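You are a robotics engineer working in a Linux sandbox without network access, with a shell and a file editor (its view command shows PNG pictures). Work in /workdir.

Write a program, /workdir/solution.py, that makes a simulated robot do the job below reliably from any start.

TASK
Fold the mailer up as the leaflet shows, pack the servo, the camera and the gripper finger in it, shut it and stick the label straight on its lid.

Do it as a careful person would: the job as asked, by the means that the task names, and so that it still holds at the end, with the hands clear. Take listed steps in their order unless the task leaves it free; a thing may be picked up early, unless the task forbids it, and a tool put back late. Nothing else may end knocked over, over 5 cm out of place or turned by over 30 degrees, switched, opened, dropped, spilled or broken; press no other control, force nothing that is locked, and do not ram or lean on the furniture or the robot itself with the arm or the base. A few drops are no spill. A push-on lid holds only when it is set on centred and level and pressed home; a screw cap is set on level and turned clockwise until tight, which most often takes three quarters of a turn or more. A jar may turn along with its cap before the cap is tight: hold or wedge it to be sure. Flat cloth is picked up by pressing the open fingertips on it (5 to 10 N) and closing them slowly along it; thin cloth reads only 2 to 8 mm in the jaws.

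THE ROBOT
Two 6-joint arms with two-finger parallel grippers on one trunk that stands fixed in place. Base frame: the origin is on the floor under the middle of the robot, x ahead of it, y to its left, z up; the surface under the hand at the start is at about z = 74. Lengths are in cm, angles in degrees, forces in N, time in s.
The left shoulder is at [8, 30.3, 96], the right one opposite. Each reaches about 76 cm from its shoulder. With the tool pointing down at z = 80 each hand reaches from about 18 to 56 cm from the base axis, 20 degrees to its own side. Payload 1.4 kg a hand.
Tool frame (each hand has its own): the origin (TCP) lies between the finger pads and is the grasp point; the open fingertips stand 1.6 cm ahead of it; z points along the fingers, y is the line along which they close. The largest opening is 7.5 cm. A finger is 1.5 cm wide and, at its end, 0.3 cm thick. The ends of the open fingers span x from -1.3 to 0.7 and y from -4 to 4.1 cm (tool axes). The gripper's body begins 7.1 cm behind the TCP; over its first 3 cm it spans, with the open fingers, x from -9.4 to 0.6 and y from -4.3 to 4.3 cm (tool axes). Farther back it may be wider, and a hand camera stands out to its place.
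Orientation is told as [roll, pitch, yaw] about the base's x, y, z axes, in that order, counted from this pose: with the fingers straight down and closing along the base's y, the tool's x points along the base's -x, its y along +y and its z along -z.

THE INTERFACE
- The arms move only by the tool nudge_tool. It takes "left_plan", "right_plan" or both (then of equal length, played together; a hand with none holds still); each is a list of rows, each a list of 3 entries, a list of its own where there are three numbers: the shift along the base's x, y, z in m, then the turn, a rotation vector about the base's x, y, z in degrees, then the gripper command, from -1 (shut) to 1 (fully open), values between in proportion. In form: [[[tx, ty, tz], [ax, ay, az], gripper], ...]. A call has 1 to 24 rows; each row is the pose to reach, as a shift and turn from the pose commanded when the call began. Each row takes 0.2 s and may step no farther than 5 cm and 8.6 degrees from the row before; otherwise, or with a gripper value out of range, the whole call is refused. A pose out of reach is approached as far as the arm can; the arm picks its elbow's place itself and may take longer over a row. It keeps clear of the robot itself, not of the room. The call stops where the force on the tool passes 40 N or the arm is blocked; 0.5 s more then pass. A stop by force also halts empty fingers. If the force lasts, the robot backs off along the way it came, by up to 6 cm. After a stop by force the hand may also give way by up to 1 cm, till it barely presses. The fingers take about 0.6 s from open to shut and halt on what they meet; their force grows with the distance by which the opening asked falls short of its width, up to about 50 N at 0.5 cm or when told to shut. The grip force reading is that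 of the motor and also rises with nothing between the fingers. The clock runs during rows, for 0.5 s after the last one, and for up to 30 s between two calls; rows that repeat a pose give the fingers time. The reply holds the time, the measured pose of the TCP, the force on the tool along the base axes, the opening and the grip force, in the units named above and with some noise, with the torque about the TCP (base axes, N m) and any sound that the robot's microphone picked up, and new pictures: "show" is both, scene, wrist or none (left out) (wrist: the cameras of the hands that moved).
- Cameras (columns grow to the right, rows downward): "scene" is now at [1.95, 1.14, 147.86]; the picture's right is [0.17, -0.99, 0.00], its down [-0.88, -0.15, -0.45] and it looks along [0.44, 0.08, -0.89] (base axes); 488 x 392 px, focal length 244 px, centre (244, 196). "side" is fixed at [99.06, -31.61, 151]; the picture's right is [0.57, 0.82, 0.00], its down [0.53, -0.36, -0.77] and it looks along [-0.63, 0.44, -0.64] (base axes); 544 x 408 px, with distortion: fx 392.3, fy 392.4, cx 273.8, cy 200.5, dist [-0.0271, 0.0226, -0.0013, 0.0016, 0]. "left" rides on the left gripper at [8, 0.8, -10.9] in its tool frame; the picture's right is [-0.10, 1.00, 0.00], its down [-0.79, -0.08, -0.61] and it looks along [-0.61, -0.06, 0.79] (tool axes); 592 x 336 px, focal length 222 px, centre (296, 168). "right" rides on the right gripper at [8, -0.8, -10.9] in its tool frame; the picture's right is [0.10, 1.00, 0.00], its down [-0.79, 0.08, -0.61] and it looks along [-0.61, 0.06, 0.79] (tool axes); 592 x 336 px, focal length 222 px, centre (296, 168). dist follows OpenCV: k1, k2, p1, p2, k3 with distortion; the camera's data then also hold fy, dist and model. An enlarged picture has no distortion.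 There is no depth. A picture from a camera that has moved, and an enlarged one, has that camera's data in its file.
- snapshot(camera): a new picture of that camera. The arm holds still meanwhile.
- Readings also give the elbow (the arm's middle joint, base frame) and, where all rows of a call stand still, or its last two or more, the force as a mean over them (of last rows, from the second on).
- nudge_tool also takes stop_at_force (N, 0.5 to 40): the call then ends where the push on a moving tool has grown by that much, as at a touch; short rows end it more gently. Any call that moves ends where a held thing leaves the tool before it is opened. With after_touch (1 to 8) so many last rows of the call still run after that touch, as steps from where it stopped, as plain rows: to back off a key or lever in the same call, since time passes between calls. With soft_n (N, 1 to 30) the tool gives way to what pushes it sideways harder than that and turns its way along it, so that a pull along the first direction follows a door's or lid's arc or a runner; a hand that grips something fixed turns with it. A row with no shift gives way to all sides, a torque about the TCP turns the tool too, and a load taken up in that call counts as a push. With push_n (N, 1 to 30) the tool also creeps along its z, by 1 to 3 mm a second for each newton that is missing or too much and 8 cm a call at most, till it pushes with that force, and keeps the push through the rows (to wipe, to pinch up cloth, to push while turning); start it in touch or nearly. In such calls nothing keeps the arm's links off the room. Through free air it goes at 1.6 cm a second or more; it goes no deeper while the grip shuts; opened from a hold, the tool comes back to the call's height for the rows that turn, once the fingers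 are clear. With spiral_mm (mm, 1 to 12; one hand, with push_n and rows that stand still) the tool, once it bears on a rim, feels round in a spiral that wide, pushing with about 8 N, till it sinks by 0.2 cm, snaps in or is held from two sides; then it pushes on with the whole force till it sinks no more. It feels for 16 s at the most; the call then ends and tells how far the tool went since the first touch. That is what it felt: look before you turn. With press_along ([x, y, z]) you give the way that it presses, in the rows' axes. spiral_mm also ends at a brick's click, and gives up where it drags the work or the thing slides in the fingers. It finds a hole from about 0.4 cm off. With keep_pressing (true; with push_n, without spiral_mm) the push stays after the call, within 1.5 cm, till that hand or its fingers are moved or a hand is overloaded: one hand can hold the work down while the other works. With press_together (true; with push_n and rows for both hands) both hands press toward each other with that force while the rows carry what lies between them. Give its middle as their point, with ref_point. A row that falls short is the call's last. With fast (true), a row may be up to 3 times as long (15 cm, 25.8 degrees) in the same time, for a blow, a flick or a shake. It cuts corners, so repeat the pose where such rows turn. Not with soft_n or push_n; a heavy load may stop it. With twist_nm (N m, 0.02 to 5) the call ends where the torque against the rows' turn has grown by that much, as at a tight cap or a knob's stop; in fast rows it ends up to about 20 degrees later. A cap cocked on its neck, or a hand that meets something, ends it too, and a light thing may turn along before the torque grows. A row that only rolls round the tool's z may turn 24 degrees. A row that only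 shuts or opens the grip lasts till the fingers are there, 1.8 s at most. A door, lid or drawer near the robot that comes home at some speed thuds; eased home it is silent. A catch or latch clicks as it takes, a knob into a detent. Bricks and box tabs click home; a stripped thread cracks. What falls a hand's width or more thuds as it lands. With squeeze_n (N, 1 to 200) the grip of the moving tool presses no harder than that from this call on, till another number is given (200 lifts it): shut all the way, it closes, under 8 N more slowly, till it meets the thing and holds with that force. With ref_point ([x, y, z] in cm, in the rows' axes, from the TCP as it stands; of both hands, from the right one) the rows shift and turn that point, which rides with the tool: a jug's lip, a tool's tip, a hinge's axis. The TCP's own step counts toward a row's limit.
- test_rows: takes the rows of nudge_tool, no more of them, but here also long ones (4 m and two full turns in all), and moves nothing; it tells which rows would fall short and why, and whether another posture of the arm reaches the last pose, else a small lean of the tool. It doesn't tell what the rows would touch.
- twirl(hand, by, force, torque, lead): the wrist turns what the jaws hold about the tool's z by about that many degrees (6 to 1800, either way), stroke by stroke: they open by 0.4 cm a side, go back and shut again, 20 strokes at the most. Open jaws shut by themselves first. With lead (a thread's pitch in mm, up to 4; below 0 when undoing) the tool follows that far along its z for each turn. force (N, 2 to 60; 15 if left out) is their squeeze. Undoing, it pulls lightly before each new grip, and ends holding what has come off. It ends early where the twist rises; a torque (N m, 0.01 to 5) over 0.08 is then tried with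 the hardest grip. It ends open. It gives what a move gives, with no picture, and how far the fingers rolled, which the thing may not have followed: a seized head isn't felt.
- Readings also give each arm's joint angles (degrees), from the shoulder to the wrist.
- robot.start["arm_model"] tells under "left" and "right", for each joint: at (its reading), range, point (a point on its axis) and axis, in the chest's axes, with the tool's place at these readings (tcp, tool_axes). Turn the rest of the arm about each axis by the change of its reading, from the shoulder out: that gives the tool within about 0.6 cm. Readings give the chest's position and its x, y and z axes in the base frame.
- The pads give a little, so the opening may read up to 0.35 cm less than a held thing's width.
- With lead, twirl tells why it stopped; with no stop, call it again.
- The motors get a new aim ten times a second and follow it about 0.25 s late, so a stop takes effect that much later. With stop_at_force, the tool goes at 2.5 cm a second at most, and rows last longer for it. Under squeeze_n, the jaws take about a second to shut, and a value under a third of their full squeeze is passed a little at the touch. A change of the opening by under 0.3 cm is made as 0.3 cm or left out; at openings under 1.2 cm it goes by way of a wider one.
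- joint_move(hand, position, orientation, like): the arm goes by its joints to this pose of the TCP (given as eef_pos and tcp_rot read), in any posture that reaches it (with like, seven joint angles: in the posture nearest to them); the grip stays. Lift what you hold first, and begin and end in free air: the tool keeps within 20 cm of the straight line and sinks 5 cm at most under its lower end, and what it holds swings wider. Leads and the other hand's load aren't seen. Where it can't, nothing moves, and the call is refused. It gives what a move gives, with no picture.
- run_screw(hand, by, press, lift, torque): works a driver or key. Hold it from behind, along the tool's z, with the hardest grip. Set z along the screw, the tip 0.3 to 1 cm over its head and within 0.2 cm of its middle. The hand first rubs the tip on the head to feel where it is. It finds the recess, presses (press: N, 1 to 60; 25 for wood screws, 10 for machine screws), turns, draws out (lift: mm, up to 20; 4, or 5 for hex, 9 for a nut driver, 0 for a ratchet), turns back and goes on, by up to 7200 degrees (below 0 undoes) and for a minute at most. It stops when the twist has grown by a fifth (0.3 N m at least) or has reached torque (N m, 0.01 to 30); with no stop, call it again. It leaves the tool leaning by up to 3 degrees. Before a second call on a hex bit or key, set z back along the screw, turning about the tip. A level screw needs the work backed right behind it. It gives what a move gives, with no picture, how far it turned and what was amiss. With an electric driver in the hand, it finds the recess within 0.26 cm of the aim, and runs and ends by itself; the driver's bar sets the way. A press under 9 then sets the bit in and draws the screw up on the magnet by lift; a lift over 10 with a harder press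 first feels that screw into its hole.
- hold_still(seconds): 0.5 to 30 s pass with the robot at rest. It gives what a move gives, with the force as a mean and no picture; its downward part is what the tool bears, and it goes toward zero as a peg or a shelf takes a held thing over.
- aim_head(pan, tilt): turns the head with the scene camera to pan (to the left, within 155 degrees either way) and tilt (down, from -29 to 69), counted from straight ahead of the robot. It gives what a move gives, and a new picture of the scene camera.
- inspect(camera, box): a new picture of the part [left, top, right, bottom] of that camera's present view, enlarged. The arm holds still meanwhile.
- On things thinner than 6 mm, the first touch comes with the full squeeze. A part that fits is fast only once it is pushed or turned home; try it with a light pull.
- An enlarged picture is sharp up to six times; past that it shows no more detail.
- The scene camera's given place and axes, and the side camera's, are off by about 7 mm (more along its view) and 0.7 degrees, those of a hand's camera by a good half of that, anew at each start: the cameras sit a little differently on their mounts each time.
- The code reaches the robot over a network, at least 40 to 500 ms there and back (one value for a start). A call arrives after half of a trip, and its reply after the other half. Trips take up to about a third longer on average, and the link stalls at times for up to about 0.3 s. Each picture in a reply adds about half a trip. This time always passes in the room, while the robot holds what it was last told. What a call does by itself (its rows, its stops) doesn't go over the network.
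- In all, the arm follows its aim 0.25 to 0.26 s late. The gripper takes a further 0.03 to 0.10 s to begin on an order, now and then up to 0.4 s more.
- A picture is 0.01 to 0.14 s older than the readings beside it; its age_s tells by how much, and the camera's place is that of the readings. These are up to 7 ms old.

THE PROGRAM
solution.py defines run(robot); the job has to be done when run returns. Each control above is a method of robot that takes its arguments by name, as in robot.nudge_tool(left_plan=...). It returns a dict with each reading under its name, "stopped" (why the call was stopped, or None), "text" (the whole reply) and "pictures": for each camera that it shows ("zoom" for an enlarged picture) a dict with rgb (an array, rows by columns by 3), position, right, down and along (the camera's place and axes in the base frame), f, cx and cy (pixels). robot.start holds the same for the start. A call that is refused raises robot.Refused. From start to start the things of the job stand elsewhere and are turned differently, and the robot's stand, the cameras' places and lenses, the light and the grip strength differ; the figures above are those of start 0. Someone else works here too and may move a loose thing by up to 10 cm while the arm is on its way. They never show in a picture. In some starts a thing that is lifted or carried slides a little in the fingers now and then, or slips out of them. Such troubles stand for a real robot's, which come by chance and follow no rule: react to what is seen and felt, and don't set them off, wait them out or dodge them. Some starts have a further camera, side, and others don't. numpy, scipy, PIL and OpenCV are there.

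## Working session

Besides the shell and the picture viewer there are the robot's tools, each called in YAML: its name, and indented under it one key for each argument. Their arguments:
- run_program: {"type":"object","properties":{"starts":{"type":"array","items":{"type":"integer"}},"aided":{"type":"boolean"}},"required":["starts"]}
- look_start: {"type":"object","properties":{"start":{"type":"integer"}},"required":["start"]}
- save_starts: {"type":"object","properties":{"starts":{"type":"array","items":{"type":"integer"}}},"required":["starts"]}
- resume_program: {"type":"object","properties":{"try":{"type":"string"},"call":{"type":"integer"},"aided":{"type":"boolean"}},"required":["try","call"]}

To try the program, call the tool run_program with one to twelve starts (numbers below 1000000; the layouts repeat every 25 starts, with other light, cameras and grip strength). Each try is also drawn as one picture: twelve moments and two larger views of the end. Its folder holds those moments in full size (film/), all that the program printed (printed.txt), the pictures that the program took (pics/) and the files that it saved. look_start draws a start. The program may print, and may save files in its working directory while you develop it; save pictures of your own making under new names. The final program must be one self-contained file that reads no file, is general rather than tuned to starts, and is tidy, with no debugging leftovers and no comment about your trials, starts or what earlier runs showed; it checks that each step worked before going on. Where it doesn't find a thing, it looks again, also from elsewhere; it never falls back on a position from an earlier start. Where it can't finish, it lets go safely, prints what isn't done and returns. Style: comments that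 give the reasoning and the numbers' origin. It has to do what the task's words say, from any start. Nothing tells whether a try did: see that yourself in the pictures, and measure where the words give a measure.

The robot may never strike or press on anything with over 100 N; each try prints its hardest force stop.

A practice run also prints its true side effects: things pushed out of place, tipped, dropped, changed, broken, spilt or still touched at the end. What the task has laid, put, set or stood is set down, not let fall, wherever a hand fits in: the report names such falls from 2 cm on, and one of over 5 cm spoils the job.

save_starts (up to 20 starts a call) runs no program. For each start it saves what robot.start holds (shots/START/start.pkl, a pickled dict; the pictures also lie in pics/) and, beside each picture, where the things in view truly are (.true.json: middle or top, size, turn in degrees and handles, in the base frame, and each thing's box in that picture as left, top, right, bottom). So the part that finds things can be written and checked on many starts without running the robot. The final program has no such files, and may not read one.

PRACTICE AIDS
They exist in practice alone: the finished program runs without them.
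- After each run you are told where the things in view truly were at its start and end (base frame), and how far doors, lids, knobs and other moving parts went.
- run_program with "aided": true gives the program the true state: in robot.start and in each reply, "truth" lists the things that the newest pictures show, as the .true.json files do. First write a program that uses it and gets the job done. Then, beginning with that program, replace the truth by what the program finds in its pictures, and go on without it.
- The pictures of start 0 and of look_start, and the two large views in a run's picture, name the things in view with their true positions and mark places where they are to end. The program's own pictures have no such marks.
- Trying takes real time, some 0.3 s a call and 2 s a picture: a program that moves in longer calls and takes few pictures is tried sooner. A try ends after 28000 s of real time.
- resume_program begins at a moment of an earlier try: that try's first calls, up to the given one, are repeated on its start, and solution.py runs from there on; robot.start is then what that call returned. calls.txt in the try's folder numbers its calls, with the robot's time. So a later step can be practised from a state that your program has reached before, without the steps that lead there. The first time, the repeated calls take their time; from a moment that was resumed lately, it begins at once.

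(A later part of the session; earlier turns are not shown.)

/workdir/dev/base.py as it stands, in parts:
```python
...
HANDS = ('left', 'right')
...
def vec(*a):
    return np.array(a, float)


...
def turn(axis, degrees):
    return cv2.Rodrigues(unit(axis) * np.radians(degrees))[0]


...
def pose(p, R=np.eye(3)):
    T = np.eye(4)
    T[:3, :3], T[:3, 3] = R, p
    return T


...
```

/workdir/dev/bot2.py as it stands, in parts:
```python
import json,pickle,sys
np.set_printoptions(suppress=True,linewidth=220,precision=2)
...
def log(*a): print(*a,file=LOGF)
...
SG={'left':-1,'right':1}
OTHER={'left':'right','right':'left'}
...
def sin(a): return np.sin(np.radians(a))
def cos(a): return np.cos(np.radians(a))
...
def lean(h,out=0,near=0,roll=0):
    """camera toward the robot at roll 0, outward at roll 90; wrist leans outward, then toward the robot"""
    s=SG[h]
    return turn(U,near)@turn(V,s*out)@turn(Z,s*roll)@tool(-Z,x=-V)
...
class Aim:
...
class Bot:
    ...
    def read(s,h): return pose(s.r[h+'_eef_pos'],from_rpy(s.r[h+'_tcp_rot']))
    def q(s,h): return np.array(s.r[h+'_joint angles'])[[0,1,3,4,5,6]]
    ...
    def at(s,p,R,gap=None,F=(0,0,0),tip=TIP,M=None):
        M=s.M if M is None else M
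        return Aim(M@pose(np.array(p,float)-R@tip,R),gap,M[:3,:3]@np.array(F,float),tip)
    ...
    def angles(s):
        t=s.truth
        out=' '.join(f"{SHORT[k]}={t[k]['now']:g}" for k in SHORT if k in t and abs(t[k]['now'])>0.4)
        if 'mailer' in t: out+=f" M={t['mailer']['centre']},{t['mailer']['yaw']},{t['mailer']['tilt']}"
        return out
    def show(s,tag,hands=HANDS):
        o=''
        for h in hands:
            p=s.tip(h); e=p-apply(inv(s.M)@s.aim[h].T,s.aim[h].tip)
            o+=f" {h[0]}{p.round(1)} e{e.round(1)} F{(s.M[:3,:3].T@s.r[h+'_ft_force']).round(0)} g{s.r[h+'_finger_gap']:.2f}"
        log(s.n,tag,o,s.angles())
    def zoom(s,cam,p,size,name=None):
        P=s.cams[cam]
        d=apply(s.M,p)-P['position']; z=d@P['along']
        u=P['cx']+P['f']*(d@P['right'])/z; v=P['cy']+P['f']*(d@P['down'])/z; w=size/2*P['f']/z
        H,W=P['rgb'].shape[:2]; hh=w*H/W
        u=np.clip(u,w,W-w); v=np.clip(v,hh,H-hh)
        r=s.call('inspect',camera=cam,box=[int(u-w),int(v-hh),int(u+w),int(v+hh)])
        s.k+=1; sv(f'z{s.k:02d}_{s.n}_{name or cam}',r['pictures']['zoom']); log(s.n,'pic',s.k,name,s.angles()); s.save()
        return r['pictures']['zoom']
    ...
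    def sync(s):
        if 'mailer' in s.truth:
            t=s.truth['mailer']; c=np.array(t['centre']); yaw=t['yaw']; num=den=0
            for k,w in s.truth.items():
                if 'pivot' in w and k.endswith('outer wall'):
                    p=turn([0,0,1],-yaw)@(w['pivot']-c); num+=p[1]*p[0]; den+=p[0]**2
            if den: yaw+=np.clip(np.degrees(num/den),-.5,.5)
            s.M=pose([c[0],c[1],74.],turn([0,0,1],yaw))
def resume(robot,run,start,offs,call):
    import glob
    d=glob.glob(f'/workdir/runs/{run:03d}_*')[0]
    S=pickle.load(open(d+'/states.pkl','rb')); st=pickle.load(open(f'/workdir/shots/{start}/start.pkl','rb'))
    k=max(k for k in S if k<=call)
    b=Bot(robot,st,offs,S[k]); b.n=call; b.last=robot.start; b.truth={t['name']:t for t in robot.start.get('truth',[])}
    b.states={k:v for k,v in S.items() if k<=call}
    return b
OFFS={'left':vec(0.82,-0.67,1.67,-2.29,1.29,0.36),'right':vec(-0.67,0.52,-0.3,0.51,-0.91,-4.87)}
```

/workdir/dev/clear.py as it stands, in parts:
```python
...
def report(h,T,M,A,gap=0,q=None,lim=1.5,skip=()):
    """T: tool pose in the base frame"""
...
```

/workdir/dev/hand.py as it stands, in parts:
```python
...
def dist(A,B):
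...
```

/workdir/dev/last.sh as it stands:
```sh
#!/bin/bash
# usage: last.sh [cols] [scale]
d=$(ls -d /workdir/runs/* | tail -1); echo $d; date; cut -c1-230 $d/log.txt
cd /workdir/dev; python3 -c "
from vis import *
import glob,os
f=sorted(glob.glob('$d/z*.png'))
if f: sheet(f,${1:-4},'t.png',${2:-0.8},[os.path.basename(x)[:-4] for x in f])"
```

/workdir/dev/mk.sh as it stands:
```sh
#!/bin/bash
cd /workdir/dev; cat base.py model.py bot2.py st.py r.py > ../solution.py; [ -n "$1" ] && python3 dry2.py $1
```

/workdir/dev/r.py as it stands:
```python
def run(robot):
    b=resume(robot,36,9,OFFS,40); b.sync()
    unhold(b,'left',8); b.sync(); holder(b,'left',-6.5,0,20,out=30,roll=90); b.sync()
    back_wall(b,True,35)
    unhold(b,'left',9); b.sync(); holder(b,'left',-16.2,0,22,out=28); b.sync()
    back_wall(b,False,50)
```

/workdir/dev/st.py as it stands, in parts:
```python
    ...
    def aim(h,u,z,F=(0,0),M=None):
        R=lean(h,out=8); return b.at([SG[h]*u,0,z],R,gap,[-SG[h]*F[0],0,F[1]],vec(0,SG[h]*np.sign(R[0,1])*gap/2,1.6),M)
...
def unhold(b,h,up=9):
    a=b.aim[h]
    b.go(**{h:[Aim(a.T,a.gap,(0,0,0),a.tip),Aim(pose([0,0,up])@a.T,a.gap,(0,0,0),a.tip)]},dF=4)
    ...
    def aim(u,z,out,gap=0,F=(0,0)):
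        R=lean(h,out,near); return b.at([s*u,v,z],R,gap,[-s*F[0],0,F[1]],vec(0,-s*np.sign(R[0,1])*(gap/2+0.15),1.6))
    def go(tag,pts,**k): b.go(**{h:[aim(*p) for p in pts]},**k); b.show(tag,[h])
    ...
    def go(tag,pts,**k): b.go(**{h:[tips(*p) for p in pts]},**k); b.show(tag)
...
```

```bash
cd /workdir/dev && ./last.sh 2 1
```

```text
/workdir/runs/037_start9
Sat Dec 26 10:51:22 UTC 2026
43 hold  l[-7.1 -0.7 -0. ] e[-0.6 -0.7 -0.3] F[-1. -1. 22.] g0.00 F=94 B=26.9 Lfe=-42.8 Lt=1.2 Li=42.6 Rfe=-42.8 Rt=1.1 M=[38.7, -0.6, 74.1],-89.0,0
44 beside  r[16.  18.4  5.1] e[0.  0.2 0.1] F[-0. -5.  1.] g0.00 F=94 B=26.9 Lfe=-42.8 Lt=1.2 Li=42.6 M=[38.7, -0.6, 74.1],-89.0,0
45 under  r[10.8 21.   5.1] e[2.8 2.8 0.5] F[5. 2. 2.] g0.00 F=93.7 B=28.7 Lfe=-42.8 Lt=1 Li=42.3 Rw=0.9 M=[39.5, -0.2, 74.1],-83.0,0
46 fold50  r[ 9.6 16.2  7.2] e[ 1.8  0.6 -1.2] F[ 3.  4. -3.] g0.00 F=93.6 B=46.8 Lfe=-42.8 Lo=0.8 Lt=1 Li=42.2 Rw=10.4 M=[39.7, 0.0, 74.2],-82.0,0
47 fold70  r[ 8.6 11.7 10.5] e[ 1.1  0.5 -1. ] F[ 3.  4. -1.] g0.00 F=93.6 B=71.2 lid=3.3 Lfe=-42.8 Lo=0.8 Lt=1 Li=42.2 Rw=25 M=[39.8, 0.0, 74.2],-82.0,0
48 fold90  r[ 8.9  8.3 11.8] e[ 1.6  1.6 -0.9] F[ 4.  9. -2.] g0.00 F=93.6 B=82.3 lid=-1 Lfe=-42.8 Lo=2.2 Lt=1 Li=42.2 Rw=24.1 M=[38.8, -0.3, 74.5],-87.0,2
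49 fold100  r[ 9.   6.6 12. ] e[ 2.3  2.3 -1.3] F[ 6.  7. -1.] g0.00 F=93.6 B=83.1 lid=-3.1 Lfe=-42.8 Lo=2.3 Lt=1 Li=42.2 Rw=26.6 M=[37.9, -0.1, 74.5],-91.0,2
50 pic 1 None F=93.6 B=83.1 lid=-3.1 Lfe=-42.8 Lo=2.3 Lt=1 Li=42.2 Rw=26.6 M=[37.9, -0.1, 74.5],-91.0,2
51 up  r[ 7.9 15.7  8.6] e[0.1 0.2 0.1] F[-1. -3.  2.] g0.00 F=93.6 B=51.8 lid=2.7 Lfe=-42.7 Lo=0.7 Lt=1 Li=42.2 Rw=13.3 M=[37.9, -0.1, 74.1],-91.0,0
54 hold  l[-16.6  -0.4  -0.2] e[-0.4 -0.4 -0.4] F[ 1. -1. 23.] g0.00 B=43.5 lid=1.5 Lfe=-42.7 Lt=1 Li=42.2 Rw=12.2 M=[36.2, 0.9, 74.1],-95.0,0
55 under  r[ 7.8 16.3  8.8] e[0.  0.7 0.4] F[-0.  4.  1.] g0.00 B=53.4 lid=2.8 Lfe=-42.7 Lt=1.1 Li=42.2 Rw=14.7 M=[36.2, 1.0, 74.1],-96.0,0
56 fold70  r[ 7.3 10.7 11.4] e[-0.2 -0.6 -0.1] F[-1.  4. -1.] g0.00 B=70.6 lid=3.6 Lfe=-42.7 Lo=1.2 Lt=1.1 Li=42.2 Rw=17 M=[36.2, 1.0, 74.4],-96.0,1
57 fold90  r[ 7.2  6.3 12.5] e[-0.1 -0.3 -0.2] F[-1.  4. -1.] g0.00 B=90.4 lid=4.1 Lfe=-42.7 Lo=2.2 Lt=1.1 Li=42.2 Rw=12 M=[36.1, 0.9, 74.5],-96.0,2
58 fold110  r[ 6.   1.3 13.2] e[-0.  -0.4 -0.1] F[-0.  2.  0.] g0.00 lid=4.8 Lfe=-42.7 Lt=1.1 Li=42.2 Rw=11.9 M=[36.1, 0.9, 74.2],-96.0,0
59 fold135  r[ 2.1 -4.8 10.7] e[ 0.1 -0.5 -0.1] F[-0.  2.  1.] g0.00 F=93.5 lid=6.7 Lfe=-42.7 Lt=1.1 Li=42.2 Rw=11.9 M=[36.1, 0.9, 74.2],-96.0,0
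60 fold143  r[ 1.4 -2.7  6.3] e[ 0.4 -2.6  1.3] F[ 4. -4. 14.] g0.00 F=92.3 B=139.5 lid=19.6 Lfe=-42.7 Lbe=-5.9 Lt=1.1 Li=42.2 Rw=2.5 M=[36.1, 0.9, 74.1],-96.0,0
61 fold150  r[ 1.1 -2.5  5.9] e[ 0.1 -3.3  2.5] F[ 7. -4. 21.] g0.00 F=91.3 B=141.9 lid=15.7 Lfe=-42.7 Lbe=-10.2 Lt=1.1 Li=42.2 Rw=0.7 M=[36.1, 0.9, 74.1],-96.0,0
62 fold160  r[ 1.  -2.5  5.7] e[-0.  -2.8  3.3] F[ 7. -3. 26.] g0.00 F=90.5 B=144 lid=11.8 Lfe=-42.7 Lbe=-14.9 Lt=1.1 Li=42.2 Rw=0.7 M=[36.1, 0.9, 74.1],-96.0,0
63 press12  r[ 0.3 -1.3  4.2] e[-0.7 -1.2  2.8] F[ 6. -2. 28.] g0.00 F=89.1 B=148.1 lid=4.4 Lfe=-42.7 Lbe=-25.8 Lt=1.1 Li=42.2 Rw=0.7 M=[36.1, 0.9, 74.1],-96.0,0
64 press20  r[ 0.2 -0.9  3.1] e[-0.8 -0.9  1.7] F[ 2. -2. 29.] g0.00 F=82.2 B=151.8 lid=0.5 Lfe=-42.7 Lbe=-37.8 Lt=1.1 Li=42.2 Rw=2.5 M=[36.1, 0.9, 74.1],-96.0,0
65 pic 2 None F=82.2 B=152.1 Lfe=-42.7 Lbe=-39.2 Lt=1.1 Li=42.2 Rw=2.5 M=[36.1, 0.9, 74.1],-96.0,0
67 up  r[ 7.6 10.2 11.7] e[ 0.1  0.  -0.2] F[-0. -2.  2.] g0.00 B=90.4 lid=4.2 Lfe=-42.7 Lbe=-23.7 Lt=1.1 Li=42.1 Rbe=-23.7 Rw=7.1 M=[36.0, 0.9, 74.1],-96.0,0
68 off  r[20.  -0.1 16. ] e[-0.  -0.1 -0. ] F[1. 2. 0.] g0.00 Lfe=-42.7 Lbe=-23.7 Lt=1.1 Li=42.1 Rbe=-23.7 Rt=0.5 Ri=41.7 Rw=7.1 M=[36.0, 0.9, 74.1],-96.0,0
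69 pic 3 None Lfe=-42.7 Lbe=-23.7 Lt=1.1 Li=42.1 Rbe=-23.7 Rt=0.5 Ri=41.7 Rw=7.1 M=[36.0, 0.9, 74.1],-96.0,0
```

View /workdir/runs/037_start9/film.png

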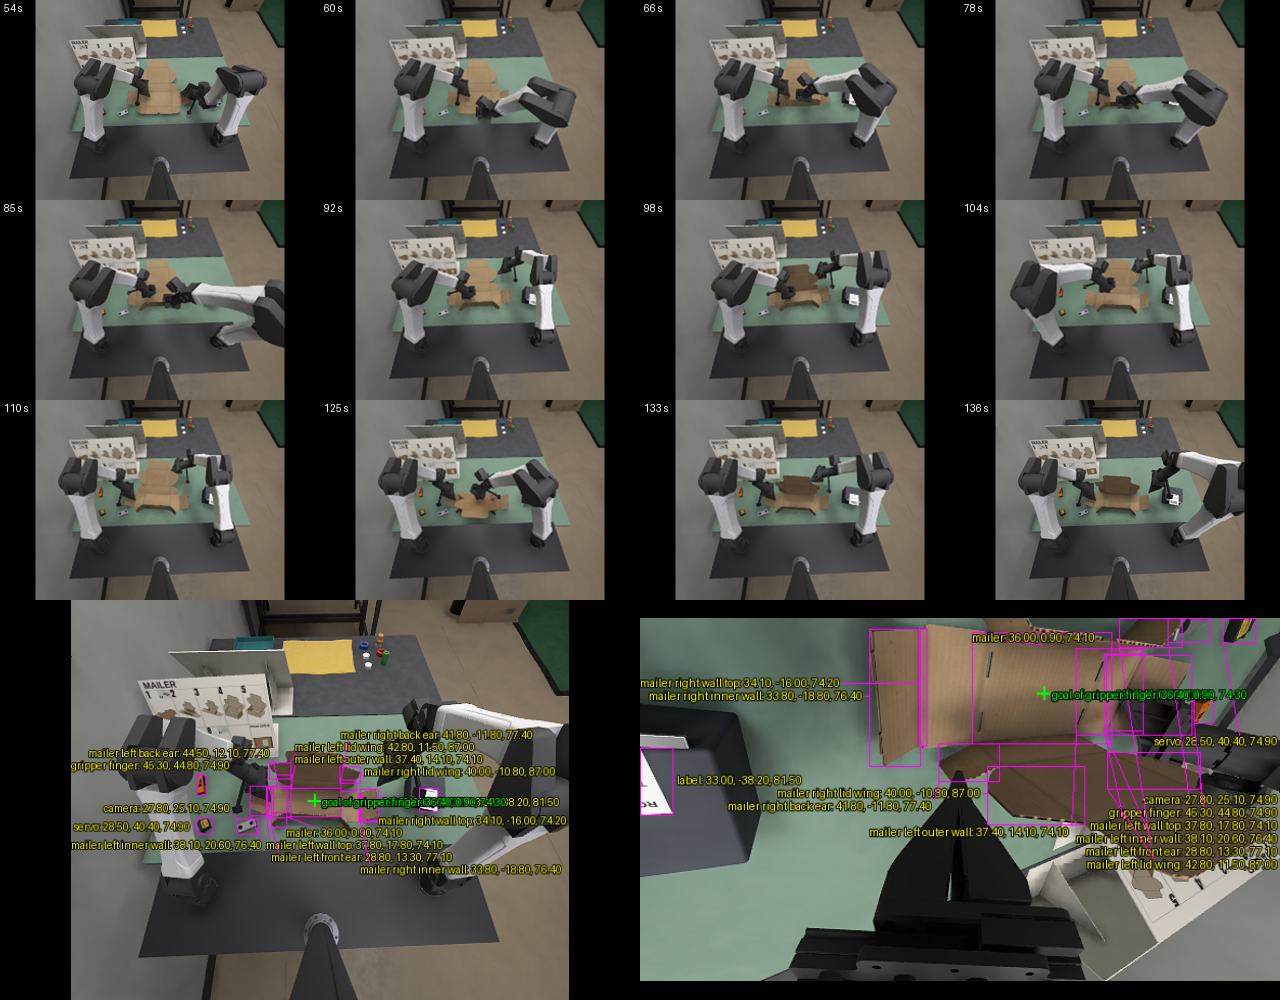

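View /workdir/dev/t.png

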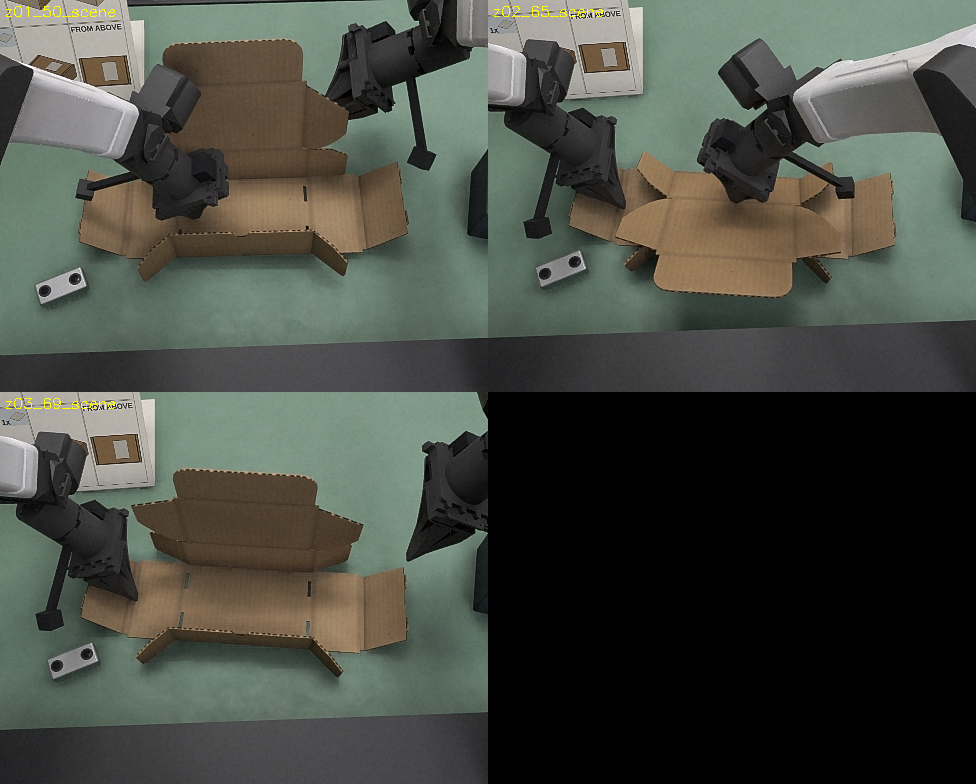

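```bash
cd /workdir/dev && cat clear.py hand.py dry2.py; sed -n 1,5p /workdir/runs/037_start9/calls.txt | cut -c1-200; tail -2 /workdir/runs/037_start9/calls.txt | cut -c1-200
```

```text
exec(open('/workdir/dev/base.py').read()); exec(open('/workdir/dev/model.py').read())
import hand
from scipy.spatial import cKDTree
def cloud(A):
    o={}
    for k,T in frames(A).items():
        poly=PANELS[k][3]; lo,hi=poly.min(0),poly.max(0)
        g=np.stack(np.meshgrid(np.linspace(lo[0],hi[0],int((hi[0]-lo[0])/0.3)+2),np.linspace(lo[1],hi[1],int((hi[1]-lo[1])/0.3)+2)),-1).reshape(-1,2)
        c=poly.astype(np.float32)
        g=np.array([p for p in g if cv2.pointPolygonTest(c,tuple(map(float,p)),True)>-0.02])
        o[k]=apply(T,np.c_[g,np.full(len(g),0.14)])
    return o
def report(h,T,M,A,gap=0,q=None,lim=1.5,skip=()):
    """T: tool pose in the base frame"""
    q0=hand.CH[h].at.copy() if q is None else q
    T0=hand.CH[h].forward(q0)[0]; q=q0
    for t in np.linspace(0.1,1,10): q,e=hand.CH[h].solve(between(T0,T,t),q)
    parts=hand.arm(h,q,gap); o=[]
    if e>0.1: o.append(f'UNREACH {e:.1f}')
    C=cloud(A)
    for kp,p in parts.items():
        pm=apply(inv(M),p)
        if kp in ('fa','fb'): pm=pm[np.linalg.norm(p-apply(T,[0,0,1.6]),axis=1)>2.0+gap/2]
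        for kc,c in C.items():
            if kc in skip: continue
            d=cKDTree(c).query(pm)[0].min()
            if d<lim: o.append(f'{kp}-{kc} {d:.1f}')
        if pm[:,2].min()<lim: o.append(f'{kp}-table {pm[:,2].min():.1f}')
        db=np.hypot(np.maximum(p[:,0]-15,0),np.maximum(p[:,2]-89.5,0)).min()
        if db<1 and kp not in('upper','fore'): o.append(f'{kp}-beam {db:.1f}')
    return q,parts,o
from base import *
import pickle
from scipy.spatial import cKDTree
ST=pickle.load(open('/workdir/shots/9/start.pkl','rb'))
CH={h:Chain(ST['arm_model'][h],np.array(ST['chest position'])) for h in HANDS}
def boxpts(lo,hi,s=0.7):
    g=np.stack(np.meshgrid(*[np.linspace(a,b,max(2,int((b-a)/s)+1)) for a,b in zip(lo,hi)],indexing='ij'),-1).reshape(-1,3)
    return g[((np.abs(g-lo)<1e-6)|(np.abs(g-hi)<1e-6)).any(1)]
def cyl(a,b,r,s=1.0):
    a=np.array(a,float);b=np.array(b,float);d=unit(b-a);x=unit(np.cross(d,[0.3,0.5,0.8]));y=np.cross(d,x)
    t=np.linspace(0,2*np.pi,int(6.3*r/s),endpoint=False)
    ring=np.outer(np.cos(t),x)+np.outer(np.sin(t),y)
    return np.vstack([a+l*d+r*ring for l in np.linspace(0,np.linalg.norm(b-a),int(np.linalg.norm(b-a)/s)+2)]+[e+k*r*ring for e in (a,b) for k in (0,.35,.7)])
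def finger(sg,gap):
    P=[]
    for z in np.arange(1.6,-7.1,-0.4):
        x0=np.interp(-z,[-1.6,-1.2,3.4,4.5,7.1],[-0.4,-1.0,-5,-9.4,-9.4]); th=np.interp(-z,[-1.6,7.1],[0.3,1.8])
        for x in np.linspace(x0,0.65,max(3,int((0.65-x0)/0.5))): P+=[(x,sg*gap/2,z),(x,sg*(gap/2+th),z)]
    return np.array(P)
def parts(h,gap=0):
    s=1 if h=='left' else -1
    return dict(fa=finger(1,gap),fb=finger(-1,gap),body=boxpts(vec(-9.4,-4.3,-10.1),vec(0.6,4.3,-7.1)),motor=cyl([-4.4,0,-10],[-4.4,0,-19],3.2),
                cam=boxpts(vec(6.3,s*0.8-2.1,-14.5),vec(10.3,s*0.8+2.1,-10.5)),stalk=cyl([0,0,-11],[7,0,-13],1))
def arm(h,q,gap=0):
    T,p,a=CH[h].forward(q); o={k:apply(T,v) for k,v in parts(h,gap).items()}
    o['fore']=cyl(p[2],p[3],3.8,1.5); o['upper']=cyl(p[1],p[2],4,1.5); o['w4']=cyl(p[3]-3.5*a[3],p[3]+3.5*a[3],3.3); o['w5']=cyl(p[4]-3*a[4],p[4]+6*a[4],3.5)
    return o
def dist(A,B):
    best=(99,)
    for kb,b in B.items():
        t=cKDTree(b)
        for ka,a in A.items():
            d=t.query(a)[0].min()
            if d<best[0]: best=(round(d,1),ka,kb)
    return best
# dry run of a resumed experiment: the fake robot starts from the saved command
import sys,re,pickle,glob
src=open('/workdir/dev/dry.py').read().rsplit('R=Fake',1)[0]; exec(src)
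m=re.search(r'resume\(robot,(\d+),(\d+),\w+,(\d+)\)',open('/workdir/dev/r.py').read())
R=Fake(int(m[2]) if m else int(sys.argv[1]))
if m:
    S=pickle.load(open(glob.glob(f'/workdir/runs/{int(m[1]):03d}_*')[0]+'/states.pkl','rb')); k=max(k for k in S if k<=int(m[3]))
    for h in HANDS:
        T0=R.T[h]
        for t in np.linspace(0,1,20): R.q[h]=R.ch[h].solve(between(T0,S[k][0][h],t),R.q[h])[0]
        R.T[h]=S[k][0][h]
    R.nudge_tool(left_plan=[[[0,0,0],[0,0,0],S[k][1]['left'][1]/3.75-1]],right_plan=[[[0,0,0],[0,0,0],S[k][1]['right'][1]/3.75-1]]); R.start=dict(R.r); R.__dict__['n']=k
runpy.run_path('/workdir/solution.py')['run'](R); print('dry ok',R.r['t'])
1 2.9 s nudge_tool
2 4.6 s nudge_tool
3 7.4 s nudge_tool
4 9.7 s nudge_tool
5 12.2 s nudge_tool
68 135.5 s nudge_tool
69 135.7 s inspect
```

```bash
cd /workdir/dev && python3 - <<'E'
s=open('bot2.py').read()
s=s.replace("""        log(s.n,tag,o,s.angles())
""","""        log(s.n,tag,o,s.angles())
        if DRY:
            import clear,hand; P={}
            for h in HANDS: q,P[h],o=clear.report(h,s.aim[h].T,s.M,s.A,s.aim[h].gap,s.q(h),lim=0.8); (h in hands) and print(tag,h[0],o,q.round(0))
            d=hand.dist(P['left'],P['right'])
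            if d[0]<2: print('   HANDS',d)
    def expect(s,**k):
        if DRY: s.A.update(k)
""").replace("import json,pickle,sys","import json,pickle,sys,os\nDRY=bool(os.environ.get('CLEAR'))")
open('bot2.py','w').write(s)
s=open('st.py').read()
s+='''def pin_hold(b,h,f=12,near=0,ab=72):
    sg=SG[h]
    def pin(gap,back=0,ab=ab,F=0):
        R=lean(h,90-ab); n=R[:,1]*np.sign(R[0,1]); R=turn(n,near)@R
        return b.at(vec(sg*(17.3+4.3*cos(ab)),0,0.15+4.3*sin(ab))-back*R[:,2],R,gap,[0,0,-F],tip=vec(0,0,0))
    b.go(**{h:[pin(5,7,60),pin(4.6,-1,57)]}); b.show('astride',[h])
    b.go(**{h:pin(0)},hold=2)
    b.go(**{h:pin(0,F=f)},dF=3); b.show('pinhold',[h])
    def free():
        b.go(**{h:pin(0)},dF=4); b.go(**{h:pin(4.6,ab=57)},hold=1); b.go(**{h:pin(5,7,57)}); b.show('free',[h])
    return free
def ear(b,h,e,e0,top=176):
    """e=-1 front, +1 back"""
    s=SG[h]; name=h[0].upper()+('fe' if e<0 else 'be')
    def P(a,F=0,z=1.8,r=4.4,off=0.6):
        d=vec(s*cos(a),-e*sin(a),0); n=vec(-s*sin(a),-e*cos(a),0)
        if e<0: out,near,roll=np.interp(a,[-40,60,120,170],[8,22,25,15]),np.interp(a,[-40,0,90,160],[12,15,0,-14]),90
        else: out,near,roll=np.interp(a,[0,60,170],[38,28,20]),np.interp(a,[-30,10,90,160],[-8,-8,12,28]),np.interp(a,[40,110],[0,90])
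        return b.at(vec(s*9.49,e*6.15,z)+r*d-off*n,lean(h,out,near,roll),0,F*n)
    a=P(e0,off=2)
    up=Aim(pose(-9*a.T[:3,2])@a.T,0)
    b.go(**{h:[up,a]}); b.show('behind',[h])
    for a in (0,45,90,120,150,165,top):
        b.expect(**{name:a})
        b.go(**{h:[P(x,np.interp(x,[e0,e0+15,170],[0,1.3,2.5])) for x in np.arange(a,last if a else e0,-12)[::-1]]},step=2); b.show(f'ear{a}',[h]); last=a
    b.zoom('scene',[s*5,0,3],45)
    b.go(**{h:[P(a,F) for a,F in ((165,2),(150,1.5),(135,1),(120,0.6),(105,0),(90,0))]},step=2); b.expect(**{name:92}); b.show('back',[h])
    a=P(90,off=1.2); b.go(**{h:[a,Aim(pose(-9*a.T[:3,2])@a.T,0)]}); b.show('off',[h])
'''
open('st.py','w').write(s)
open('r.py','w').write('''def run(robot):
    b=resume(robot,37,9,OFFS,69); b.sync(); b.expect(F=90,B=82,lid=0)
    unhold(b,'left',9); b.sync()
    for h in ('right','left'):
        free=pin_hold(b,OTHER[h]); b.sync()
        ear(b,h,1,-24); ear(b,h,-1,-43)
        free(); b.sync()
    b.zoom('scene',[0,0,3],50)
''')
E
./mk.sh; CLEAR=1 python3 dry2.py 9 | cut -c1-170
```

```text
astride l ['fa-Li 0.6'] [  2.  41. 107.  34.  57.  -4.]
pinhold l [] [  9.  36. 107.  36.  72.   4.]
behind r ['fa-Rbe 0.4', 'fb-Rbe 0.4'] [ 7. 55. 84. 39. 51. 16.]
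ear0 r ['fa-Rbe 0.3', 'fb-Rbe 0.3'] [ 7. 49. 96. 34. 51. 15.]
ear45 r ['fa-Rbe 0.2', 'fb-Rbe 0.6', 'body-Rw 0.1'] [ 13.  37. 113.  19.  61.  15.]
ear90 r ['fa-Rbe 0.1', 'fb-Rbe 0.1', 'body-lid 0.8'] [ 30.  26. 127.   2.  76. -29.]
ear120 r ['fa-Rbe 0.2', 'fb-Rbe 0.1'] [ 39.  26. 131.  -6.  85. -49.]
ear150 r ['fb-Rbe 0.7'] [ 43.  29. 129. -10.  93. -48.]
ear165 r [] [ 43.  31. 127. -11.  96. -48.]
ear176 r [] [ 43.  32. 124. -10.  96. -49.]
back r ['fa-Rbe 0.1', 'fb-Rbe 0.1', 'body-lid 0.8'] [ 30.  26. 127.   2.  76. -29.]
off r [] [ 25.   7. 130.  20.  73. -34.]
behind r [] [ 57.  18. 138.  11.  97. -30.]
ear0 r ['fb-Rfe 0.5'] [ 46.  14. 145.   1.  93. -41.]
ear45 r ['fa-Rfe 0.1', 'fb-Rfe 0.1'] [ 36.  18. 137.   6.  80. -49.]
ear90 r ['fa-Rfe 0.1', 'fb-Rfe 0.1'] [ 33.  25. 125.  14.  72. -49.]
ear120 r ['fa-Rfe 0.1', 'fb-Rfe 0.1'] [ 34.  30. 118.  20.  67. -47.]
ear150 r ['fa-Rfe 0.1', 'fb-Rfe 0.3'] [ 38.  36. 107.  32.  68. -44.]
ear165 r ['fa-Rfe 0.2', 'fb-Rfe 0.6'] [ 40.  38. 103.  37.  69. -43.]
ear176 r ['fa-F 0.7', 'fa-Rfe 0.4'] [ 41.  38. 103.  37.  70. -41.]
back r ['fa-Rfe 0.1', 'fb-Rfe 0.1'] [ 33.  25. 125.  14.  72. -49.]
off r [] [ 27.  10. 123.  34.  70. -56.]
free l [] [ -4.  34. 101.  52.  58. -11.]
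astride r ['fb-Ri 0.6'] [  4.  32. 124.  17.  58.  11.]
pinhold r [] [ 12.  28. 120.  26.  73.  18.]
behind l ['fa-Lbe 0.4', 'fb-Lbe 0.4'] [ 8. 67. 59. 60. 52.  3.]
ear0 l ['fa-Lbe 0.3', 'fb-Lbe 0.3'] [ 7. 60. 74. 53. 52.  2.]
ear45 l ['fa-Lbe 0.6', 'fb-Lbe 0.2', 'body-Lw 0.1'] [11. 44. 99. 33. 60.  1.]
ear90 l ['fa-Lbe 0.1', 'fb-Lbe 0.1', 'body-lid 0.8', 'w5-tuck 0.7'] [ 25.  29. 122.  10.  70. -44.]
ear120 l ['fa-Lbe 0.1', 'fb-Lbe 0.2'] [ 33.  26. 130.  -3.  77. -63.]
ear150 l ['fa-Lbe 0.7'] [ 37.  28. 130. -11.  85. -61.]
ear165 l [] [ 38.  30. 128. -12.  87. -61.]
ear176 l [] [ 38.  31. 126. -11.  87. -61.]
back l ['fa-Lbe 0.1', 'fb-Lbe 0.1', 'body-lid 0.8', 'w5-tuck 0.7'] [ 25.  29. 122.  10.  70. -44.]
off l [] [ 18.  13. 122.  28.  68. -50.]
behind l [] [ 48.  13. 145.   8.  92. -49.]
ear0 l ['fa-Lfe 0.5'] [ 35.  13. 147.   1.  86. -61.]
ear45 l ['fa-Lfe 0.1', 'fb-Lfe 0.1'] [ 28.  20. 134.  11.  74. -67.]
ear90 l ['fa-Lfe 0.1', 'fb-Lfe 0.1'] [ 28.  28. 120.  22.  68. -66.]
ear120 l ['fa-Lfe 0.1', 'fb-Lfe 0.1', 'w5-lid 0.2', 'w5-tuck 0.1', 'w5-Lw 0.2'] [ 29.  33. 113.  29.  65. -63.]
ear150 l ['fa-Lfe 0.3', 'fb-Lfe 0.1', 'w5-lid 0.1', 'w5-tuck 0.1'] [ 34.  38. 104.  39.  68. -59.]
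ear165 l ['fa-Lfe 0.6', 'fb-Lfe 0.2', 'w5-lid 0.1', 'w5-tuck 0.1'] [ 37.  39. 101.  43.  69. -57.]
ear176 l ['fb-F 0.7', 'fb-Lfe 0.4', 'w5-lid 0.1', 'w5-tuck 0.1'] [ 38.  38. 103.  42.  70. -56.]
back l ['fa-Lfe 0.1', 'fb-Lfe 0.1'] [ 28.  28. 120.  22.  68. -66.]
off l [] [ 21.  15. 116.  42.  67. -73.]
free r [] [ -3.  21. 120.  37.  57.   2.]
dry ok 78.0
```

```bash
cd /workdir/dev && python3 - <<'E'
s=open('st.py').read()
s=s.replace("np.interp(a,[-40,0,90,160],[12,15,0,-14]),90","np.interp(a,[-40,0,90,160],[12,15,3,-5]),np.interp(a,[75,150],[90,0])")
s=s.replace("np.interp(a,[0,60,170],[38,28,20]),np.interp(a,[-30,10,90,160],[-8,-8,12,28])","np.interp(a,[45,90,170],[42,30,20]),np.interp(a,[-30,10,90,160],[-8,-8,17,28])").replace("np.interp(a,[40,110],[0,90])","np.interp(a,[45,120],[0,90])")
open('st.py','w').write(s)
E
./mk.sh; CLEAR=1 python3 dry2.py 9 | cut -c1-170 | grep -E "body|w5|w4|cam|motor|fore|HANDS|UNRE|dry"
```

```text
ear45 r ['fa-Rbe 0.4', 'body-Ri 0.7'] [  8.  38. 119.   9.  50.  18.]
ear90 r ['fa-Rbe 0.1', 'fb-Rbe 0.1', 'body-Rw 0.5'] [ 28.  24. 133.  -8.  74. -21.]
back r ['fa-Rbe 0.1', 'fb-Rbe 0.1', 'body-Rw 0.5'] [ 28.  24. 133.  -8.  74. -21.]
ear120 r ['fa-Rfe 0.5', 'fb-Rbe 0.5', 'body-lid 0.4', 'body-Rw 0.1', 'w5-lid 0.8', 'w5-Rw 0.2'] [ 30.  31. 118.  16.  70.   2.]
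ear150 r ['fa-lid 0.8', 'fa-Rfe 0.2', 'fb-B 0.8', 'fb-lid 0.8', 'fb-Rfe 0.5', 'fb-Rbe 0.1', 'fb-Rw 0.7', 'body-Rw 0.5', 'w5-lid 0.1', 'w5-tuck 0.6', 'w5-Rw 0.1'] [ 31.  3
ear165 r ['fa-Rfe 0.1', 'fb-Rfe 0.3', 'fb-Rbe 0.8', 'w5-lid 0.1', 'w5-tuck 0.4', 'w5-Rw 0.4'] [ 34.  36. 111.  27.  75.  40.]
ear176 r ['fa-F 0.4', 'fa-Rfe 0.2', 'fb-F 0.4', 'fb-Rfe 0.2', 'w5-lid 0.6', 'w5-tuck 0.6'] [ 35.  36. 111.  27.  75.  42.]
ear45 l ['fb-Lbe 0.4', 'body-Li 0.6'] [  7.  46. 101.  29.  48.   2.]
ear90 l ['fa-Lbe 0.1', 'fb-Lbe 0.1', 'body-Lw 0.7'] [ 23.  27. 127.   1.  66. -36.]
back l ['fa-Lbe 0.1', 'fb-Lbe 0.1', 'body-Lw 0.7'] [ 23.  27. 127.   1.  66. -36.]
ear90 l ['fa-Lfe 0.1', 'fb-Lfe 0.1', 'w5-lid 0.8'] [ 27.  28. 121.  19.  69. -48.]
ear120 l ['fa-Lbe 0.5', 'fb-Lfe 0.5', 'body-lid 0.4', 'body-Lw 0.1', 'w5-lid 0.1', 'w5-tuck 0.1', 'w5-Lw 0.1'] [ 26.  35. 112.  25.  67. -13.]
ear150 l ['fa-B 0.8', 'fa-lid 0.8', 'fa-Lfe 0.5', 'fa-Lbe 0.1', 'fb-lid 0.8', 'fb-Lfe 0.2', 'w5-lid 0.1', 'w5-tuck 0.2', 'w5-Lw 0.1'] [ 28.  38. 107.  31.  71.  24.]
ear165 l ['fa-Lfe 0.3', 'fa-Lbe 0.8', 'fb-Lfe 0.1', 'w5-lid 0.1', 'w5-tuck 0.1', 'w5-Lw 0.1'] [ 30.  38. 107.  33.  73.  26.]
ear176 l ['fa-F 0.4', 'fa-Lfe 0.2', 'fb-F 0.4', 'fb-Lfe 0.2', 'w5-lid 0.1', 'w5-tuck 0.1', 'w5-Lw 0.3'] [ 31.  37. 108.  33.  74.  27.]
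back l ['fa-Lfe 0.1', 'fb-Lfe 0.1', 'w5-lid 0.8'] [ 27.  28. 121.  19.  69. -48.]
dry ok 86.39999999999998
```

resume_program:
  try: "037_start9"
  call: 69
  aided: true

```text
start 9: the program crashed; ended at 164 s after 16 calls; force stops 1, the hardest at 44 N; side effects: spares box right front ear is still touched; spares box left inner is still touched; picture: runs/038_start9/film.png
truly, at the start (base frame, cm): mailer middle [41.5, -2.2, 74.1], turned -100.0 degrees; servo middle [28.5, 40.4, 74.9], turned 28.0 degrees; mailer inside top [41.9, -2.3, 74.3], turned -100.0 degrees; camera middle [27.8, 25.1, 74.9], turned 112.0 degrees; gripper finger middle [45.3, 44.8, 74.9], turned 16.0 degrees; label middle [33.0, -38.2, 81.5], turned -105.0 degrees; mailer left front ear middle [34.4, 11.6, 74.1], turned to -0.0 degrees (shut 90.0, open 0.0); label feeder middle [37.1, -39.3, 77.7], turned -105.0 degrees; mailer left inner wall middle [45.2, 18.1, 74.1], turned to 0.0 degrees (shut 90.0, open 0.0); mailer left wall top middle [44.5, 14.5, 74.1], turned to 0.0 degrees (shut 90.0, open 0.0); mailer left outer wall middle [43.9, 10.8, 74.1], turned to 0.0 degrees (shut 90.0, open 0.0); mailer front wall middle [32.1, -0.5, 74.1], turned to 0.0 degrees (shut 90.0, open 0.0); mailer left back ear middle [53.0, 8.2, 74.1], turned to 0.0 degrees (shut 90.0, open 0.0); mailer right inner wall middle [37.8, -22.5, 74.1], turned to 0.0 degrees (shut 90.0, open 0.0); mailer right wall top middle [38.5, -18.9, 74.1], turned to 0.0 degrees (shut 90.0, open 0.0); mailer back wall middle [50.9, -3.9, 74.1], turned to -0.0 degrees (shut 90.0, open 0.0)
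truly, at the end (base frame, cm): mailer middle [35.4, 2.5, 74.2], turned -97.0 degrees; servo middle [28.5, 40.4, 74.9], turned 28.0 degrees; mailer inside top [35.8, 2.5, 74.4], turned -97.0 degrees; camera middle [27.8, 25.1, 74.9], turned 112.0 degrees; gripper finger middle [45.3, 44.8, 74.9], turned 16.0 degrees; label middle [33.0, -38.2, 81.5], turned -105.0 degrees; mailer left inner wall middle [37.7, 20.6, 77.5], turned to 70.6 degrees (shut 90.0, open 0.0); mailer left wall top middle [37.5, 19.4, 74.2], turned to 4.3 degrees (shut 90.0, open 0.0); mailer right front ear middle [25.7, -8.0, 77.3], turned to -36.7 degrees (shut 90.0, open 0.0); mailer left outer wall middle [37.1, 15.7, 74.2], turned to 0.5 degrees (shut 90.0, open 0.0); mailer left back ear middle [44.1, 13.6, 77.4], turned to -23.6 degrees (shut 90.0, open 0.0); mailer left front ear middle [28.5, 15.1, 77.1], turned to -42.5 degrees (shut 90.0, open 0.0); mailer right outer wall middle [33.7, -10.6, 74.2], turned to -1.5 degrees (shut 90.0, open 0.0); mailer right wall top middle [33.2, -14.3, 74.2], turned to 0.7 degrees (shut 90.0, open 0.0); mailer right inner wall middle [32.8, -17.1, 76.3], turned to 41.1 degrees (shut 90.0, open 0.0); mailer left lid wing middle [42.4, 13.1, 87.0], turned to -0.5 degrees (shut 90.0, open 0.0)
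truly, parts that move: mailer left front ear turns from 90 (shut) to 0 (open) degrees: -0 at the start, -43 to -0 on the way, -42.5 at the end; mailer left inner wall turns from 90 (shut) to 0 (open) degrees: 0 at the start, 0 to 75.9 on the way, 70.6 at the end; mailer left wall top turns from 90 (shut) to 0 (open) degrees: 0 at the start, 0 to 5 on the way, 4.3 at the end; mailer left outer wall turns from 90 (shut) to 0 (open) degrees: 0 at the start, -0.1 to 6.1 on the way, 0.5 at the end; mailer front wall turns from 90 (shut) to 0 (open) degrees: 0 at the start, 0 to 94 on the way, 82.2 at the end; mailer left back ear turns from 90 (shut) to 0 (open) degrees: 0 at the start, -39.2 to 0.2 on the way, -23.6 at the end; mailer right inner wall turns from 90 (shut) to 0 (open) degrees: 0 at the start, 0 to 41.7 on the way, 41.1 at the end; mailer right wall top turns from 90 (shut) to 0 (open) degrees: 0 at the start, 0 to 1.1 on the way, 0.7 at the end
Traceback (most recent call last):
  File "solution.py", line 402, in run
    ear(b,h,1,-24); ear(b,h,-1,-43)
                    ~~~^^^^^^^^^^^^
  File "solution.py", line 390, in ear
    b.go(**{h:[up,a]}); b.show('behind',[h])
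    ~~~~^^^^^^^^^^^^^^
  File "solution.py", line 210, in go
    s.save(); raise RuntimeError('stopped')
              ^^^^^^^^^^^^^^^^^^^^^^^^^^^^^
RuntimeError: stopped
```

```bash
cd /workdir/dev && ./last.sh 3 0.9
```

```text
/workdir/runs/038_start9
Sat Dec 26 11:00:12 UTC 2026
71 astride  l[-18.9   0.    2.9] e[ 0.2  0.  -0. ] F[-0. -1.  0.] g4.60 Lfe=-42.7 Lbe=-23.7 Lt=1.1 Li=42.1 Rbe=-23.7 Rt=0.5 Ri=41.7 Rw=7.1 M=[36.0, 0.9, 74.1],-96.0,0
73 pinhold  l[-19.3  -0.2   3.1] e[-0.7 -0.2 -1.2] F[0. 2. 4.] g0.21 Lfe=-42.7 Lbe=-23.7 Lt=4.5 Li=69.8 Rbe=-23.7 Rt=0.5 Ri=41.7 Rw=7.1 M=[36.2, 2.1, 74.2],-96.0,0
74 behind  r[13.   9.8  1.8] e[ 0.3 -0.   0. ] F[ 0. -1.  2.] g0.00 Lfe=-42.7 Lbe=-23.7 Lt=4.1 Li=70.1 Rbe=-23.7 Rt=0.5 Ri=41.7 Rw=7.1 M=[36.2, 2.1, 74.2],-96.0,0
75 ear0  r[14.1  6.3  1.7] e[ 0.2 -0.5 -0.1] F[-1.  3. -1.] g0.00 Lfe=-42.7 Lbe=-23.7 Lt=4.1 Li=70 Rbe=5.3 Rt=0.5 Ri=41.7 Rw=7.1 M=[36.1, 2.1, 74.2],-96.0,0
76 ear45  r[12.9  3.1  1.9] e[-0.1 -0.4  0.1] F[ 1.  3. -2.] g0.00 Lfe=-42.7 Lbe=-23.7 Lt=3.7 Li=70.5 Rbe=46.8 Rt=0.5 Ri=41.7 Rw=7.1 M=[35.9, 2.1, 74.2],-96.0,0
77 ear90  r[10.7  3.   2.3] e[0.7 1.2 0.5] F[7. 2. 3.] g0.00 Lfe=-42.8 Lbe=-23.7 Lo=6.1 Lt=1.1 Li=74.2 Rbe=54 Ro=-19.2 Ri=41.6 M=[35.6, 2.8, 75.2],-97.0,6
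78 ear120  r[7.2 3.6 3.1] e[-0.6  1.6  1.3] F[3. 1. 2.] g0.00 B=126.7 Lbe=-23.7 Lo=2.6 Lt=0.9 Li=75.9 Lw=-0.5 Rbe=15.2 Ro=-9.7 Rt=0.7 Rw=24.1 M=[35.1, 3.5, 74.6],-99.0,3
79 ear150  r[5.3 5.4 3.1] e[-0.7  2.   1.3] F[3. 0. 1.] g0.00 B=128.5 Lfe=-43 Lbe=-23.7 Lo=1.8 Lt=0.9 Li=75.9 Lw=-0.5 Rbe=10.5 Ro=-6.7 Rw=20.4 M=[35.1, 3.5, 74.5],-98.0,2
80 ear165  r[4.9 6.3 3.1] e[-0.5  1.9  1.3] F[ 2. -0.  2.] g0.00 B=127.3 Lfe=-43 Lbe=-23.7 Lo=1.6 Lt=1.1 Li=75.6 Lw=-0.5 Rbe=10 Ro=-6.1 Rw=20.4 M=[35.2, 3.5, 74.4],-98.0,2
81 ear176  r[4.8 7.1 2.9] e[-0.3  1.9  1.1] F[ 1. -0.  1.] g0.00 B=125.9 Lfe=-43 Lbe=-23.6 Lo=1.5 Lt=1.2 Li=75.5 Lw=-0.5 Rbe=10.2 Ro=-5.9 Rw=20.4 M=[35.3, 3.4, 74.4],-98.0,2
82 pic 1 None B=125.9 Lfe=-43 Lbe=-23.6 Lo=1.5 Lt=1.2 Li=75.5 Lw=-0.5 Rbe=10.2 Ro=-5.9 Rw=20.4 M=[35.3, 3.4, 74.4],-98.0,2
83 back  r[9.2 3.6 2.9] e[-0.9  1.8  1.1] F[-1.  2.  1.] g0.00 Lfe=-43 Lbe=-23.6 Lo=0.9 Lt=3.7 Li=71.5 Lw=-0.5 Rbe=9.1 Ro=-3.6 Rt=0.7 Rw=20.3 M=[34.8, 2.9, 74.3],-99.0,1
84 off  r[15.5 -0.4  8.9] e[ 0.3  0.1 -0.3] F[-3.  2.  0.] g0.00 Lfe=-43 Lbe=-23.6 Lo=1.2 Lt=4.4 Li=70.4 Rbe=20.2 Ro=-4.4 Rt=0.7 Ri=41.3 Rw=21 M=[35.0, 2.6, 74.4],-98.0,1
   # 85 ['stopped in row 9 (right hand): the force on the tool passed its limit at 44 N (the readings are from after the stop); the commanded pose is now the measured one']
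   stopped stopped in row 9 (right hand): the force on the tool passed its limit at 44 N (the readings are from after the stop); the commanded pose is now the measured one
```

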